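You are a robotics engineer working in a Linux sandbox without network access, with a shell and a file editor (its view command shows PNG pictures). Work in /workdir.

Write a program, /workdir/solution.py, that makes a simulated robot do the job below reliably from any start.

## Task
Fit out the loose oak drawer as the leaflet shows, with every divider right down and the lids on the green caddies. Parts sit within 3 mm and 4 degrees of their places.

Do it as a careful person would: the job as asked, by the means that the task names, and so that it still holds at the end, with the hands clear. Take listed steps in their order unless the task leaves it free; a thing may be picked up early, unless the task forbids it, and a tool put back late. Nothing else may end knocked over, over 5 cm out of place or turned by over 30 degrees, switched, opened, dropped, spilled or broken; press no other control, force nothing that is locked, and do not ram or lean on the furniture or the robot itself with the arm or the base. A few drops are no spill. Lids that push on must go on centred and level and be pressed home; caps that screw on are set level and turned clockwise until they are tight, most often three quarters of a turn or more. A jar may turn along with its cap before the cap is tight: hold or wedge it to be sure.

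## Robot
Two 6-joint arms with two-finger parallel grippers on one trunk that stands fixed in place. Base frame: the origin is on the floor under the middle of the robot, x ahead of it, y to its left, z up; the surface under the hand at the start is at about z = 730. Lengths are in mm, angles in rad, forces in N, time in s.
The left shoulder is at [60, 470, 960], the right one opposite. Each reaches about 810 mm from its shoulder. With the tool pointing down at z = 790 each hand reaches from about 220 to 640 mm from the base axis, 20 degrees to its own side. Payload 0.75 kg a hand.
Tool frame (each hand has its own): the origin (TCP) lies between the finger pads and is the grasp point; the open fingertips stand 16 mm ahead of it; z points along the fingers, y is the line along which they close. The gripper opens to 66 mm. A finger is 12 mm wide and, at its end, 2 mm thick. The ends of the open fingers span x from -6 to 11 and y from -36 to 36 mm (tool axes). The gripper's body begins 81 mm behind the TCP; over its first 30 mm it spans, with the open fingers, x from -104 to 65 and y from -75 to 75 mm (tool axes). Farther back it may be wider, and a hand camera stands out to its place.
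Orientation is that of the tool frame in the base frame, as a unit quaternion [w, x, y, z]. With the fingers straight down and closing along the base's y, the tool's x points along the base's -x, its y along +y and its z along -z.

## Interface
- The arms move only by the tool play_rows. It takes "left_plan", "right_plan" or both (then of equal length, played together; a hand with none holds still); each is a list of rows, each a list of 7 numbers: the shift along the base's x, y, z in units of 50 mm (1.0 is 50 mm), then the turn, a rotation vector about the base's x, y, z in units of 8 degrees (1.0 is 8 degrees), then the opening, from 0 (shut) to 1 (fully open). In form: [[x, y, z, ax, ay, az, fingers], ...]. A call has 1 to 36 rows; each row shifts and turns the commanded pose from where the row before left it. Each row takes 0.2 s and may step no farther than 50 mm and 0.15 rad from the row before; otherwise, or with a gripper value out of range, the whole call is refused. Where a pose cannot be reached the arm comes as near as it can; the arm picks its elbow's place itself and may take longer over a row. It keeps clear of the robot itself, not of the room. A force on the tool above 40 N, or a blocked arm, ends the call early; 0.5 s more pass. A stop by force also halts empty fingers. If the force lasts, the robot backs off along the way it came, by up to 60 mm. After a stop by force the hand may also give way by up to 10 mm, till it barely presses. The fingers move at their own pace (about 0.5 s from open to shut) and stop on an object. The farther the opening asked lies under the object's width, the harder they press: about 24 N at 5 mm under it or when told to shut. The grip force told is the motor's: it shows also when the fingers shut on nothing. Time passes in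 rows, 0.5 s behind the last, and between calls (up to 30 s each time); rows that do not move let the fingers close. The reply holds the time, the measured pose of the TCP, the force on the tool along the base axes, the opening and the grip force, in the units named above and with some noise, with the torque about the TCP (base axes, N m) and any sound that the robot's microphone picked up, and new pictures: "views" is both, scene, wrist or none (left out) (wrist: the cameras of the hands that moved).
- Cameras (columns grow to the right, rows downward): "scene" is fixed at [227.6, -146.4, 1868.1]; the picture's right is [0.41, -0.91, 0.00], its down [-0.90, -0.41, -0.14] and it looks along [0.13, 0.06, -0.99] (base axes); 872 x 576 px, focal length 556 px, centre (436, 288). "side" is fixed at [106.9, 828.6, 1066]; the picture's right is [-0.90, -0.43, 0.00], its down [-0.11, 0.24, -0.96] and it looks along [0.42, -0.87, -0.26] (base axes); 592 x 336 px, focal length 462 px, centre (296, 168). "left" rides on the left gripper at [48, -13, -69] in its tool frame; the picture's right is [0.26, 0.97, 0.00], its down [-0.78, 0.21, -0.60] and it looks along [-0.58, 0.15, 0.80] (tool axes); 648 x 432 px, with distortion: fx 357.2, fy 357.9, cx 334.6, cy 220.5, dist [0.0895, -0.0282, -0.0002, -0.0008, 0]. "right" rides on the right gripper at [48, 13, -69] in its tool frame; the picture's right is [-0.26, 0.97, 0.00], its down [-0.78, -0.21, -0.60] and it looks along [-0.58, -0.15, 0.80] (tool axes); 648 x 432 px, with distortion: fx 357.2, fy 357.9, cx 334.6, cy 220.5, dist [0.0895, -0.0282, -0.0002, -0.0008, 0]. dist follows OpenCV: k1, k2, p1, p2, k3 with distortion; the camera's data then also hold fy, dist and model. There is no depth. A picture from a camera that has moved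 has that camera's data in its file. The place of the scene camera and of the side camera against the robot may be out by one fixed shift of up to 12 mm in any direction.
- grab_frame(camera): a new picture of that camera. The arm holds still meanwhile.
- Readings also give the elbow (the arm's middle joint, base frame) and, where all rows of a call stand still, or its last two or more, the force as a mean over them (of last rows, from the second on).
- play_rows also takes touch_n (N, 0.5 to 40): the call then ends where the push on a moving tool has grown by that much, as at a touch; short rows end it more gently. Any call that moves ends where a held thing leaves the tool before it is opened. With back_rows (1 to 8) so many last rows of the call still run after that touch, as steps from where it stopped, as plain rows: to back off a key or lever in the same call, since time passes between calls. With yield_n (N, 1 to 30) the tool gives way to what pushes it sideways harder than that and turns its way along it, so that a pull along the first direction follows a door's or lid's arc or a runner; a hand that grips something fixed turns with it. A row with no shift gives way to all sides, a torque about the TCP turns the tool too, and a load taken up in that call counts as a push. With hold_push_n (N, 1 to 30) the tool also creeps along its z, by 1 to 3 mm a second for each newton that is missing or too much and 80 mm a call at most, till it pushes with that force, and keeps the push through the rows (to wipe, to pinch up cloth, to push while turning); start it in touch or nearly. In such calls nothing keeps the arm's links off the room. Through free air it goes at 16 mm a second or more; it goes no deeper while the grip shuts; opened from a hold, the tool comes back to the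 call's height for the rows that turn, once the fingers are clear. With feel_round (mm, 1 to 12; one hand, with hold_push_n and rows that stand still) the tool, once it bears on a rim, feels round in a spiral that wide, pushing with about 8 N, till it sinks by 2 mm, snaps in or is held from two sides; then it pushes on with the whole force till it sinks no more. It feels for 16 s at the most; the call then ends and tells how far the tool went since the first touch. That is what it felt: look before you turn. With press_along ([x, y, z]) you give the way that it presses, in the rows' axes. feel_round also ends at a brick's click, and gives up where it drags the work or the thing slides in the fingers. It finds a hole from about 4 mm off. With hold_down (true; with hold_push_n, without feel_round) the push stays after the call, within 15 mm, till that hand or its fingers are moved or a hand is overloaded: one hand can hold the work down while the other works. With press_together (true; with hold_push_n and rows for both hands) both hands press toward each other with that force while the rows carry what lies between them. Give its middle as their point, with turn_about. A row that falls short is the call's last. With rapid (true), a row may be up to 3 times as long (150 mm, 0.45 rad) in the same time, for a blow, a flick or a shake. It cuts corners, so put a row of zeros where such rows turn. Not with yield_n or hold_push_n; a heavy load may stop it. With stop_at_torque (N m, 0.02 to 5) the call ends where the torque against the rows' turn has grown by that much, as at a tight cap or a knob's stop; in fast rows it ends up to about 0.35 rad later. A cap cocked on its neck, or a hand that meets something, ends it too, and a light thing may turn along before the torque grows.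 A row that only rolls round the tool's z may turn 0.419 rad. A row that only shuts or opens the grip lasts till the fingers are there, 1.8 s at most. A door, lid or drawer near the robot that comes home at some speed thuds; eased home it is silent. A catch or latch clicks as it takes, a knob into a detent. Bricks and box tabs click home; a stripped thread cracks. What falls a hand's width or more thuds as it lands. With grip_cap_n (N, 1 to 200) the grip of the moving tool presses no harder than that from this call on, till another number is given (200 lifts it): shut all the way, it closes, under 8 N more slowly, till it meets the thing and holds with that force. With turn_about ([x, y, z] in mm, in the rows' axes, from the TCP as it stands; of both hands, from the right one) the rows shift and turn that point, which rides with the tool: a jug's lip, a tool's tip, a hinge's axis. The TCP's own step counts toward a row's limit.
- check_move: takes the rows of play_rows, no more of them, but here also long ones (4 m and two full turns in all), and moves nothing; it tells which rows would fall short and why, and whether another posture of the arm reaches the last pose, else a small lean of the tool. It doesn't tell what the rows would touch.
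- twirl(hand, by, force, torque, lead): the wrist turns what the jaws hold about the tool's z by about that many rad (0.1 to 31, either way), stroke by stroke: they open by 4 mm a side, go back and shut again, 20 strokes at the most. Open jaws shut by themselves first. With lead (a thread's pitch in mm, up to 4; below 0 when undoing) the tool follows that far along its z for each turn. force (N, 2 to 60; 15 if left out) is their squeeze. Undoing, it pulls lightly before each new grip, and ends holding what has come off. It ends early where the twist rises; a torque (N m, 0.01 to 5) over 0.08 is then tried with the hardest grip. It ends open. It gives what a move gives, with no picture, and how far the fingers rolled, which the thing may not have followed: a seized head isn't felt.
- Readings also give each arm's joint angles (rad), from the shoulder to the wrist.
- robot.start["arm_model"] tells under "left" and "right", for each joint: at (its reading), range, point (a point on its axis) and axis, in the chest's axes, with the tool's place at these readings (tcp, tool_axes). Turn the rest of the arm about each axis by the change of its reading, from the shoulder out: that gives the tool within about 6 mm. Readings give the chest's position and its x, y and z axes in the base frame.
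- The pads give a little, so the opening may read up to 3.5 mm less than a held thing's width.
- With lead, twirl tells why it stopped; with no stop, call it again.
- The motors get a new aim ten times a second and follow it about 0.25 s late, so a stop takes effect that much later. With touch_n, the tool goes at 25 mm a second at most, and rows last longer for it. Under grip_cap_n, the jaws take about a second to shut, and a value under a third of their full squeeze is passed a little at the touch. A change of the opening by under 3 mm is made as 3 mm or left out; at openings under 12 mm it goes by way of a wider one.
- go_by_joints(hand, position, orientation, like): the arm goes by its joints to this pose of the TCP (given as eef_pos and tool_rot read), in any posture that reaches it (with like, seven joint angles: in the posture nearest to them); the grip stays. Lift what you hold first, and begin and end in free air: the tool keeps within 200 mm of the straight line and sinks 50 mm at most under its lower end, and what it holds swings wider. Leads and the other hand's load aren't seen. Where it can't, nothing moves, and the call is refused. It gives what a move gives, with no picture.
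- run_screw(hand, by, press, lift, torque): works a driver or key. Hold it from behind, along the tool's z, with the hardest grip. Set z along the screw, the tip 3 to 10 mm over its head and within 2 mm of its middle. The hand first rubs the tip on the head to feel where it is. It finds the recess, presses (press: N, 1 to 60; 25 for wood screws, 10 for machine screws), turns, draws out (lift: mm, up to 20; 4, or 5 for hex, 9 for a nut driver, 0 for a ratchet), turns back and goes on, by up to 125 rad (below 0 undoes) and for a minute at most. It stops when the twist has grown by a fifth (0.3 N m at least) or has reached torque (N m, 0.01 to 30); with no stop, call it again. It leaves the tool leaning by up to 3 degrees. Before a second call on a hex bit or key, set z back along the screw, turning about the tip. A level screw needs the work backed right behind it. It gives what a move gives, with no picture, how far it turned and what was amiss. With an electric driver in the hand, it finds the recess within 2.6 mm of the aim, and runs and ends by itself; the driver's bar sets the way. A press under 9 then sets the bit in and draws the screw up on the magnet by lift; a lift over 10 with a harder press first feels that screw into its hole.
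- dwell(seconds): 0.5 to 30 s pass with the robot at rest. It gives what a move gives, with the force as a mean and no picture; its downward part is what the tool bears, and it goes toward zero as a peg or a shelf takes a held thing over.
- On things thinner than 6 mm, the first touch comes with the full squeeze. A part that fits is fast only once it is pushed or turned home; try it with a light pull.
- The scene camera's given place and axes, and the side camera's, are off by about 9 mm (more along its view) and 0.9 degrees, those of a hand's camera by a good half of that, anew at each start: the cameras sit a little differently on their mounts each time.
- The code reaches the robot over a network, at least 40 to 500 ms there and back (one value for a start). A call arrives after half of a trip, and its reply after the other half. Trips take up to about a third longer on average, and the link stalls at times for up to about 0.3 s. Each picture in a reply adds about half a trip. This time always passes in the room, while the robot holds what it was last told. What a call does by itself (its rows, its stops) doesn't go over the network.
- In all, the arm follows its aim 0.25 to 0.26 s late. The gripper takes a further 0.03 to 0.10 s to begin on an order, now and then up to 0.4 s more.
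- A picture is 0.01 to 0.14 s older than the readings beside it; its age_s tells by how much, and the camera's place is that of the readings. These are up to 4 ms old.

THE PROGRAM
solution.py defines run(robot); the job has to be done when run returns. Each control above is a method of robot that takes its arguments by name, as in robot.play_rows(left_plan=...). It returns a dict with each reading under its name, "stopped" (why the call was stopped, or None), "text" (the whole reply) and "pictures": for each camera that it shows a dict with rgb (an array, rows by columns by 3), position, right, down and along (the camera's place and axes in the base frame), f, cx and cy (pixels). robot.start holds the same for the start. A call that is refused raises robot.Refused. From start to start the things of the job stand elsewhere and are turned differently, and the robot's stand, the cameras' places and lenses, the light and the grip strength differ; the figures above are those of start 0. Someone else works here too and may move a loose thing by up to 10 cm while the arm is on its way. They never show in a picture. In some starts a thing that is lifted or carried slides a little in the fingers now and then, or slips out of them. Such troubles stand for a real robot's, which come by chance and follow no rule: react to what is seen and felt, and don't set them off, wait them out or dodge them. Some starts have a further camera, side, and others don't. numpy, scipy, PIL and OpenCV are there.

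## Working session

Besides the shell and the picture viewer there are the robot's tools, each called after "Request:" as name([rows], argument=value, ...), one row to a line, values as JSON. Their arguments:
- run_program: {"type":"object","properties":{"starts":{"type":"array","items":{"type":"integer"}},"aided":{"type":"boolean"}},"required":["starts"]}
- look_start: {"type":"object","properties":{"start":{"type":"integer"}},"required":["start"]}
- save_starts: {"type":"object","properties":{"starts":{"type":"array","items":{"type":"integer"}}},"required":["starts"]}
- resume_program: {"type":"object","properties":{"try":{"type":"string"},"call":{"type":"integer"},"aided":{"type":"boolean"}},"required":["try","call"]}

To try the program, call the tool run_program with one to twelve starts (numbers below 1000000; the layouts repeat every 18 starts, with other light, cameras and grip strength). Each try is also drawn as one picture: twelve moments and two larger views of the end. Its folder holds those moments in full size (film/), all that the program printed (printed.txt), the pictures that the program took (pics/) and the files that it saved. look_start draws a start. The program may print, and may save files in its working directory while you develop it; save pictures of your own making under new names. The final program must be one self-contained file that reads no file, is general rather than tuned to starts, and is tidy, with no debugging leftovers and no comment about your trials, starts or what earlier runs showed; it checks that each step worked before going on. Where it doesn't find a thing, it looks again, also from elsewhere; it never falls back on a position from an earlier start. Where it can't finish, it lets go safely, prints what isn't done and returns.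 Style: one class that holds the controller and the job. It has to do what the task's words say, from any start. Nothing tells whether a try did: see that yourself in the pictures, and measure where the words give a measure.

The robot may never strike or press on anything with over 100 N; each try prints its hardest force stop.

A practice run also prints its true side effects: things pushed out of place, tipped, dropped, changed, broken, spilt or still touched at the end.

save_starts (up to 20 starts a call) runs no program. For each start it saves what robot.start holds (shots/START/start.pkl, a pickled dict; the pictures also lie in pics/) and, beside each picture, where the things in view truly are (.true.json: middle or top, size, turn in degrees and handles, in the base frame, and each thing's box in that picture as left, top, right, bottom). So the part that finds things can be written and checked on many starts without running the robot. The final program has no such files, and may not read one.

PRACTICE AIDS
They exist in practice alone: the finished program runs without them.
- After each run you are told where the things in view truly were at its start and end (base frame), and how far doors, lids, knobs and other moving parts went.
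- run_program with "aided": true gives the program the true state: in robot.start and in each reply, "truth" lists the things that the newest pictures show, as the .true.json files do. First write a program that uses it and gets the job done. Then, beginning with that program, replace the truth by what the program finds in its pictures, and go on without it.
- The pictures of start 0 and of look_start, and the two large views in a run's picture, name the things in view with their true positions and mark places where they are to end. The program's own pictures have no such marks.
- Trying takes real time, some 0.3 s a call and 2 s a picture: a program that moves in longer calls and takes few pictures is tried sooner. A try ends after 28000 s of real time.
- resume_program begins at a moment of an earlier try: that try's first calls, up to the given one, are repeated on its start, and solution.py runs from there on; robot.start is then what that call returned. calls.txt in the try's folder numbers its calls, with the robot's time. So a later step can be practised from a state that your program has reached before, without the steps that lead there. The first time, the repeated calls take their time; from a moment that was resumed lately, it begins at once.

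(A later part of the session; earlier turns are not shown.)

View /workdir/pics/a.png

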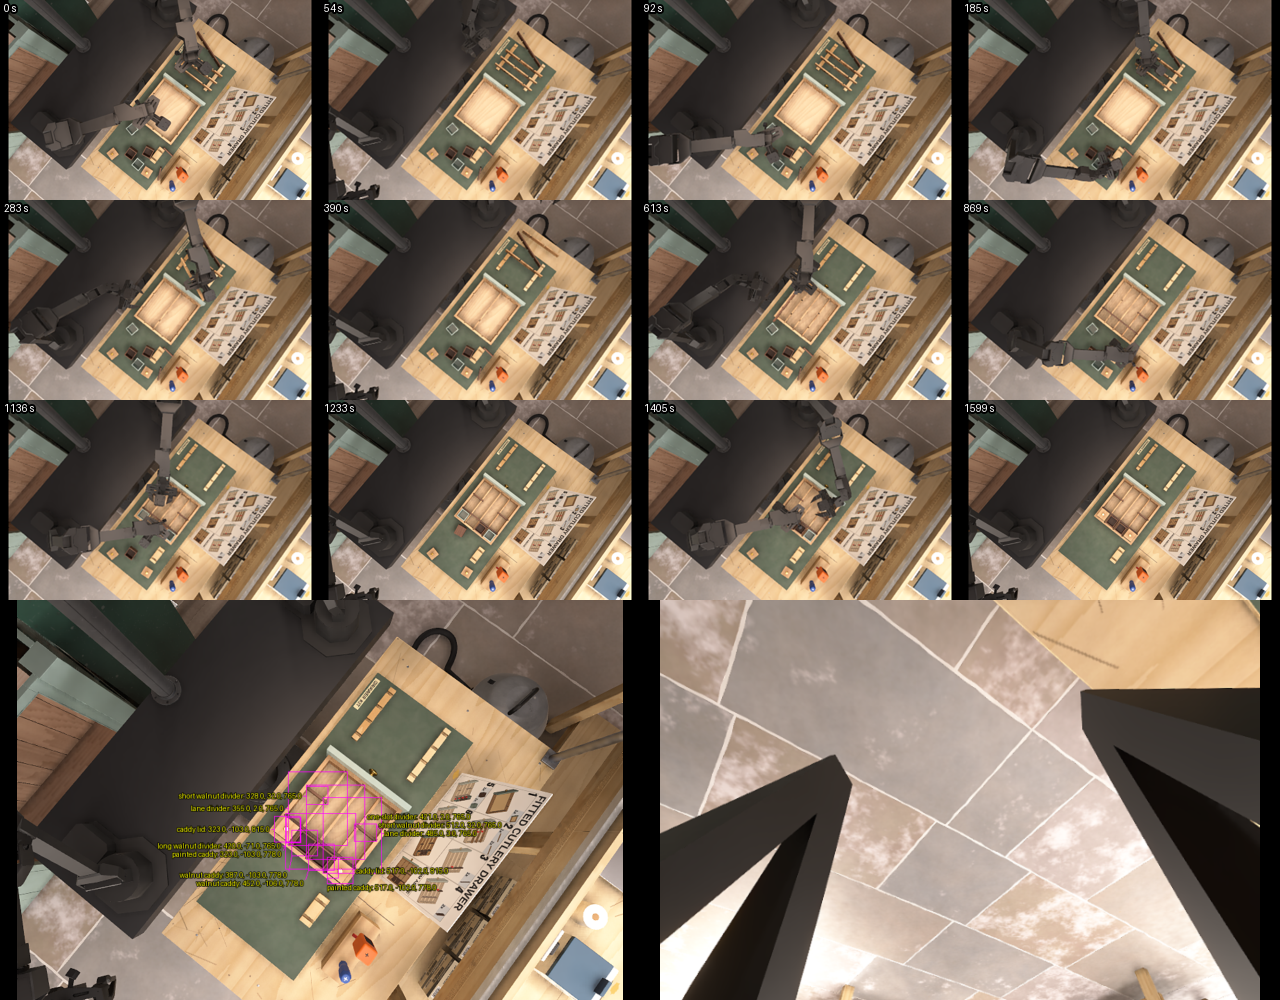

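Request:
run_program(starts=[90,93,95,98])

```text
start 90: the program ran to its end; ended at 1276 s after 472 calls; force stops 0; side effects: none; picture: runs/041_start90/film.png
truly, at the start (base frame, mm): lane divider middle [467.0, 275.0, 759.0], turned 0.0 degrees; one-slot divider middle [498.0, 128.0, 755.0], turned -174.0 degrees; lane divider middle [467.0, 220.0, 759.0], turned 0.0 degrees; long walnut divider middle [545.0, 362.0, 755.0], turned -150.0 degrees; short walnut divider middle [580.0, -315.0, 759.0], turned 0.0 degrees; short walnut divider middle [605.0, -461.0, 755.0], turned -97.0 degrees; painted caddy middle [355.0, -452.0, 768.0], turned -87.0 degrees; walnut caddy middle [352.0, -531.0, 768.0], turned 116.0 degrees; walnut caddy middle [421.0, -309.0, 768.0], turned 156.0 degrees; painted caddy middle [324.0, -367.0, 768.0], turned -99.0 degrees; caddy lid middle [430.0, -498.0, 754.0], turned -90.0 degrees; caddy lid middle [545.0, -475.0, 754.0], turned -82.0 degrees; loose oak drawer middle [470.0, -75.0, 789.0], turned 180.0 degrees; drawer kit board middle [475.0, -90.0, 741.0], turned -90.0 degrees; electric cross screwdriver middle [729.0, -317.0, 889.0], turned -90.0 degrees; way bar (green end pushed in: it drives in; red: o middle [724.0, -317.0, 838.0], slid to 5.0 (shut -5.0, open 5.0)
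truly, at the end (base frame, mm): lane divider middle [403.0, -97.0, 765.0], turned -90.0 degrees; one-slot divider middle [468.0, -98.0, 765.0], turned -90.0 degrees; lane divider middle [533.0, -99.0, 765.0], turned -90.0 degrees; long walnut divider middle [468.0, -172.0, 765.0], turned 0.0 degrees; short walnut divider middle [377.0, -67.0, 765.0], turned 0.0 degrees; short walnut divider middle [561.0, -69.0, 765.0], turned 179.0 degrees; painted caddy middle [565.0, -206.0, 778.0], turned 90.0 degrees; walnut caddy middle [435.0, -204.0, 778.0], turned -90.0 degrees; walnut caddy middle [498.0, -207.0, 778.0], turned 90.0 degrees; painted caddy middle [369.0, -206.0, 778.0], turned 0.0 degrees; caddy lid middle [369.0, -206.0, 815.0], turned 0.0 degrees; caddy lid middle [566.0, -206.0, 815.0], turned 90.0 degrees
truly, parts that move: way bar (green end pushed in: it drives in; red: o slides from -5 (shut) to 5 (open) mm: 5 at the start, 5 to 5 on the way, 5 at the end; electric cross screwdriver shaft turns from 0 (shut) to 360 (open) degrees: 0 at the start, 0 to 0 on the way, 0 at the end
The drawer is fitted out.

start 93: the program ran to its end; ended at 1694 s after 600 calls; force stops 0; side effects: none; picture: runs/041_start93/film.png
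truly, at the start (base frame, mm): lane divider middle [468.0, 325.0, 759.0], turned 0.0 degrees; one-slot divider middle [468.0, 215.0, 759.0], turned 0.0 degrees; lane divider middle [468.0, 270.0, 759.0], turned 0.0 degrees; long walnut divider middle [468.0, 380.0, 759.0], turned 0.0 degrees; short walnut divider middle [634.0, -264.0, 755.0], turned -93.0 degrees; short walnut divider middle [580.0, -325.0, 759.0], turned 0.0 degrees; painted caddy middle [355.0, -265.0, 768.0], turned -86.0 degrees; walnut caddy middle [355.0, -357.0, 768.0], turned -96.0 degrees; walnut caddy middle [458.0, -338.0, 768.0], turned -167.0 degrees; painted caddy middle [352.0, -490.0, 768.0], turned 95.0 degrees; caddy lid middle [439.0, -458.0, 754.0], turned 77.0 degrees; caddy lid middle [590.0, -402.0, 754.0], turned -142.0 degrees; loose oak drawer middle [470.0, -25.0, 789.0], turned 180.0 degrees; drawer kit board middle [475.0, -40.0, 741.0], turned -90.0 degrees
truly, at the end (base frame, mm): lane divider middle [412.0, -45.0, 765.0], turned -93.0 degrees; one-slot divider middle [477.0, -48.0, 765.0], turned -93.0 degrees; lane divider middle [542.0, -51.0, 765.0], turned -93.0 degrees; long walnut divider middle [474.0, -122.0, 765.0], turned -3.0 degrees; short walnut divider middle [571.0, -23.0, 765.0], turned 177.0 degrees; short walnut divider middle [386.0, -14.0, 765.0], turned -3.0 degrees; painted caddy middle [569.0, -159.0, 778.0], turned -93.0 degrees; walnut caddy middle [439.0, -152.0, 778.0], turned -3.0 degrees; walnut caddy middle [504.0, -156.0, 778.0], turned 177.0 degrees; painted caddy middle [375.0, -151.0, 778.0], turned 88.0 degrees; caddy lid middle [568.0, -159.0, 815.0], turned -3.0 degrees; caddy lid middle [374.0, -151.0, 815.0], turned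 -92.0 degrees
truly, parts that move: way bar (green end pushed in: it drives in; red: o slides from -5 (shut) to 5 (open) mm: 5 at the start, 5 to 5 on the way, 5 at the end; electric cross screwdriver shaft turns from 0 (shut) to 360 (open) degrees: 0 at the start, 0 to 0 on the way, 0 at the end
Trouble: the short divider has turned too far in the right hand.
The drawer is fitted out.

start 95: the program ran to its end; ended at 1310 s after 525 calls; force stops 0; side effects: none; picture: runs/041_start95/film.png
truly, at the start (base frame, mm): lane divider middle [517.0, 275.0, 759.0], turned 0.0 degrees; one-slot divider middle [517.0, 165.0, 759.0], turned 0.0 degrees; lane divider middle [517.0, 220.0, 759.0], turned 0.0 degrees; long walnut divider middle [597.0, 359.0, 755.0], turned 13.0 degrees; short walnut divider middle [565.0, -266.0, 755.0], turned 172.0 degrees; short walnut divider middle [633.0, -433.0, 755.0], turned 35.0 degrees; painted caddy middle [376.0, -308.0, 768.0], turned -7.0 degrees; walnut caddy middle [390.0, -452.0, 768.0], turned -31.0 degrees; walnut caddy middle [487.0, -469.0, 768.0], turned -83.0 degrees; painted caddy middle [550.0, -390.0, 768.0], turned -175.0 degrees; caddy lid middle [453.0, -545.0, 754.0], turned 79.0 degrees; caddy lid middle [649.0, -520.0, 754.0], turned -50.0 degrees; loose oak drawer middle [520.0, -75.0, 789.0], turned 180.0 degrees; drawer kit board middle [525.0, -90.0, 741.0], turned -90.0 degrees
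truly, at the end (base frame, mm): lane divider middle [460.0, -92.0, 765.0], turned -90.0 degrees; one-slot divider middle [526.0, -92.0, 765.0], turned -90.0 degrees; lane divider middle [590.0, -92.0, 765.0], turned -90.0 degrees; long walnut divider middle [525.0, -166.0, 765.0], turned 180.0 degrees; short walnut divider middle [617.0, -63.0, 765.0], turned 180.0 degrees; short walnut divider middle [432.0, -63.0, 765.0], turned 0.0 degrees; painted caddy middle [427.0, -200.0, 778.0], turned 179.0 degrees; walnut caddy middle [492.0, -198.0, 778.0], turned 90.0 degrees; walnut caddy middle [556.0, -200.0, 778.0], turned 180.0 degrees; painted caddy middle [622.0, -199.0, 778.0], turned 90.0 degrees; caddy lid middle [621.0, -199.0, 815.0], turned 0.0 degrees; caddy lid middle [426.0, -200.0, 815.0], turned 179.0 degrees
truly, parts that move: way bar (green end pushed in: it drives in; red: o slides from -5 (shut) to 5 (open) mm: 5 at the start, 5 to 5 on the way, 5 at the end; electric cross screwdriver shaft turns from 0 (shut) to 360 (open) degrees: 0 at the start, 0 to 0 on the way, 0 at the end
The drawer is fitted out.

start 98: the program ran to its end; ended at 1400 s after 495 calls; force stops 0; side effects: none; picture: runs/041_start98/film.png
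truly, at the start (base frame, mm): lane divider middle [517.0, 375.0, 759.0], turned 0.0 degrees; one-slot divider middle [517.0, 265.0, 759.0], turned 0.0 degrees; lane divider middle [517.0, 320.0, 759.0], turned 0.0 degrees; long walnut divider middle [454.0, 468.0, 755.0], turned -15.0 degrees; short walnut divider middle [623.0, -179.0, 755.0], turned 174.0 degrees; short walnut divider middle [630.0, -275.0, 759.0], turned 0.0 degrees; painted caddy middle [383.0, -269.0, 768.0], turned -41.0 degrees; walnut caddy middle [690.0, -340.0, 768.0], turned -128.0 degrees; walnut caddy middle [485.0, -231.0, 768.0], turned -116.0 degrees; painted caddy middle [562.0, -468.0, 765.0], turned 8.0 degrees; caddy lid middle [363.0, -384.0, 754.0], turned 25.0 degrees; caddy lid middle [588.0, -349.0, 754.0], turned 46.0 degrees; loose oak drawer middle [520.0, 25.0, 789.0], turned 180.0 degrees; drawer kit board middle [525.0, 10.0, 741.0], turned -90.0 degrees
truly, at the end (base frame, mm): lane divider middle [466.0, 9.0, 765.0], turned -100.0 degrees; one-slot divider middle [531.0, -3.0, 765.0], turned -100.0 degrees; lane divider middle [595.0, -15.0, 765.0], turned -100.0 degrees; long walnut divider middle [517.0, -76.0, 765.0], turned -10.0 degrees; short walnut divider middle [627.0, 10.0, 765.0], turned 169.0 degrees; short walnut divider middle [445.0, 43.0, 765.0], turned -10.0 degrees; painted caddy middle [416.0, -91.0, 778.0], turned -100.0 degrees; walnut caddy middle [478.0, -103.0, 778.0], turned 170.0 degrees; walnut caddy middle [543.0, -114.0, 778.0], turned 79.0 degrees; painted caddy middle [607.0, -126.0, 778.0], turned 80.0 degrees; caddy lid middle [416.0, -90.0, 815.0], turned 80.0 degrees; caddy lid middle [608.0, -126.0, 815.0], turned -10.0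 degrees
truly, parts that move: way bar (green end pushed in: it drives in; red: o slides from -5 (shut) to 5 (open) mm: 5 at the start, 5 to 5 on the way, 5 at the end; electric cross screwdriver shaft turns from 0 (shut) to 360 (open) degrees: 0 at the start, 0 to 0 on the way, 0 at the end
The drawer is fitted out.
```

```bash
cd /workdir; python3 - <<'EOF'
s=open('dev/t72.py').read()
new='''R={90:"403 -97 -90;468 -98 -90;533 -99 -90;468 -172 0;377 -67 0;561 -69 179;565 -206 90;435 -204 -90;498 -207 90;369 -206 0;369 -206 0;566 -206 90",
93:"412 -45 -93;477 -48 -93;542 -51 -93;474 -122 -3;571 -23 177;386 -14 -3;569 -159 -93;439 -152 -3;504 -156 177;375 -151 88;568 -159 -3;374 -151 -92",
95:"460 -92 -90;526 -92 -90;590 -92 -90;525 -166 180;617 -63 180;432 -63 0;427 -200 179;492 -198 90;556 -200 180;622 -199 90;621 -199 0;426 -200 179",
98:"466 9 -100;531 -3 -100;595 -15 -100;517 -76 -10;627 10 169;445 43 -10;416 -91 -100;478 -103 170;543 -114 79;607 -126 80;416 -90 80;608 -126 -10"}
N='''
exec(s.replace('\nN=','\n'+new,1))
EOF
cmp solution.py runs/041_start98/solution.py && echo same; cat runs/03[89]_start*/printed.txt runs/04[01]_start*/printed.txt | sed 's/row [0-9]*//; s/(.*hand)//; s/; the commanded.*//' | sed -E 's/(left|right) (arm|hand|fingers)/\2/g; s/(one-slot|lane|short|long) divider|(walnut|green) caddy|the lid/PART/' | sort | uniq -c; grep -L Trouble runs/03[89]_start*/printed.txt runs/04[01]_start*/printed.txt | wc -l
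```

```text
90 dividers 0.8 caddies 2.7 lids 2.7 mm, worst turn 0.7 deg
93 dividers 0.5 caddies 1.2 lids 1.5 mm, worst turn 0.7 deg
95 dividers 1.1 caddies 2.0 lids 1.9 mm, worst turn 1.1 deg
98 dividers 0.7 caddies 1.8 lids 1.0 mm, worst turn 0.6 deg
same
     16 The drawer is fitted out.
      1 Trouble: PART is not where it was.
      5 Trouble: the PART has turned too far in the hand.
      4 Trouble: the PART is not where it was.
      1 Trouble: the arm was stopped: stopped in  : the force on the tool passed its limit at 52 N (the readings are from after the stop)
      4 Trouble: the arm was stopped: stopped in  : the held thing left the tool
      1 Trouble: the fingers have met something.
      1 Trouble: the hand has missed the PART.
6
```

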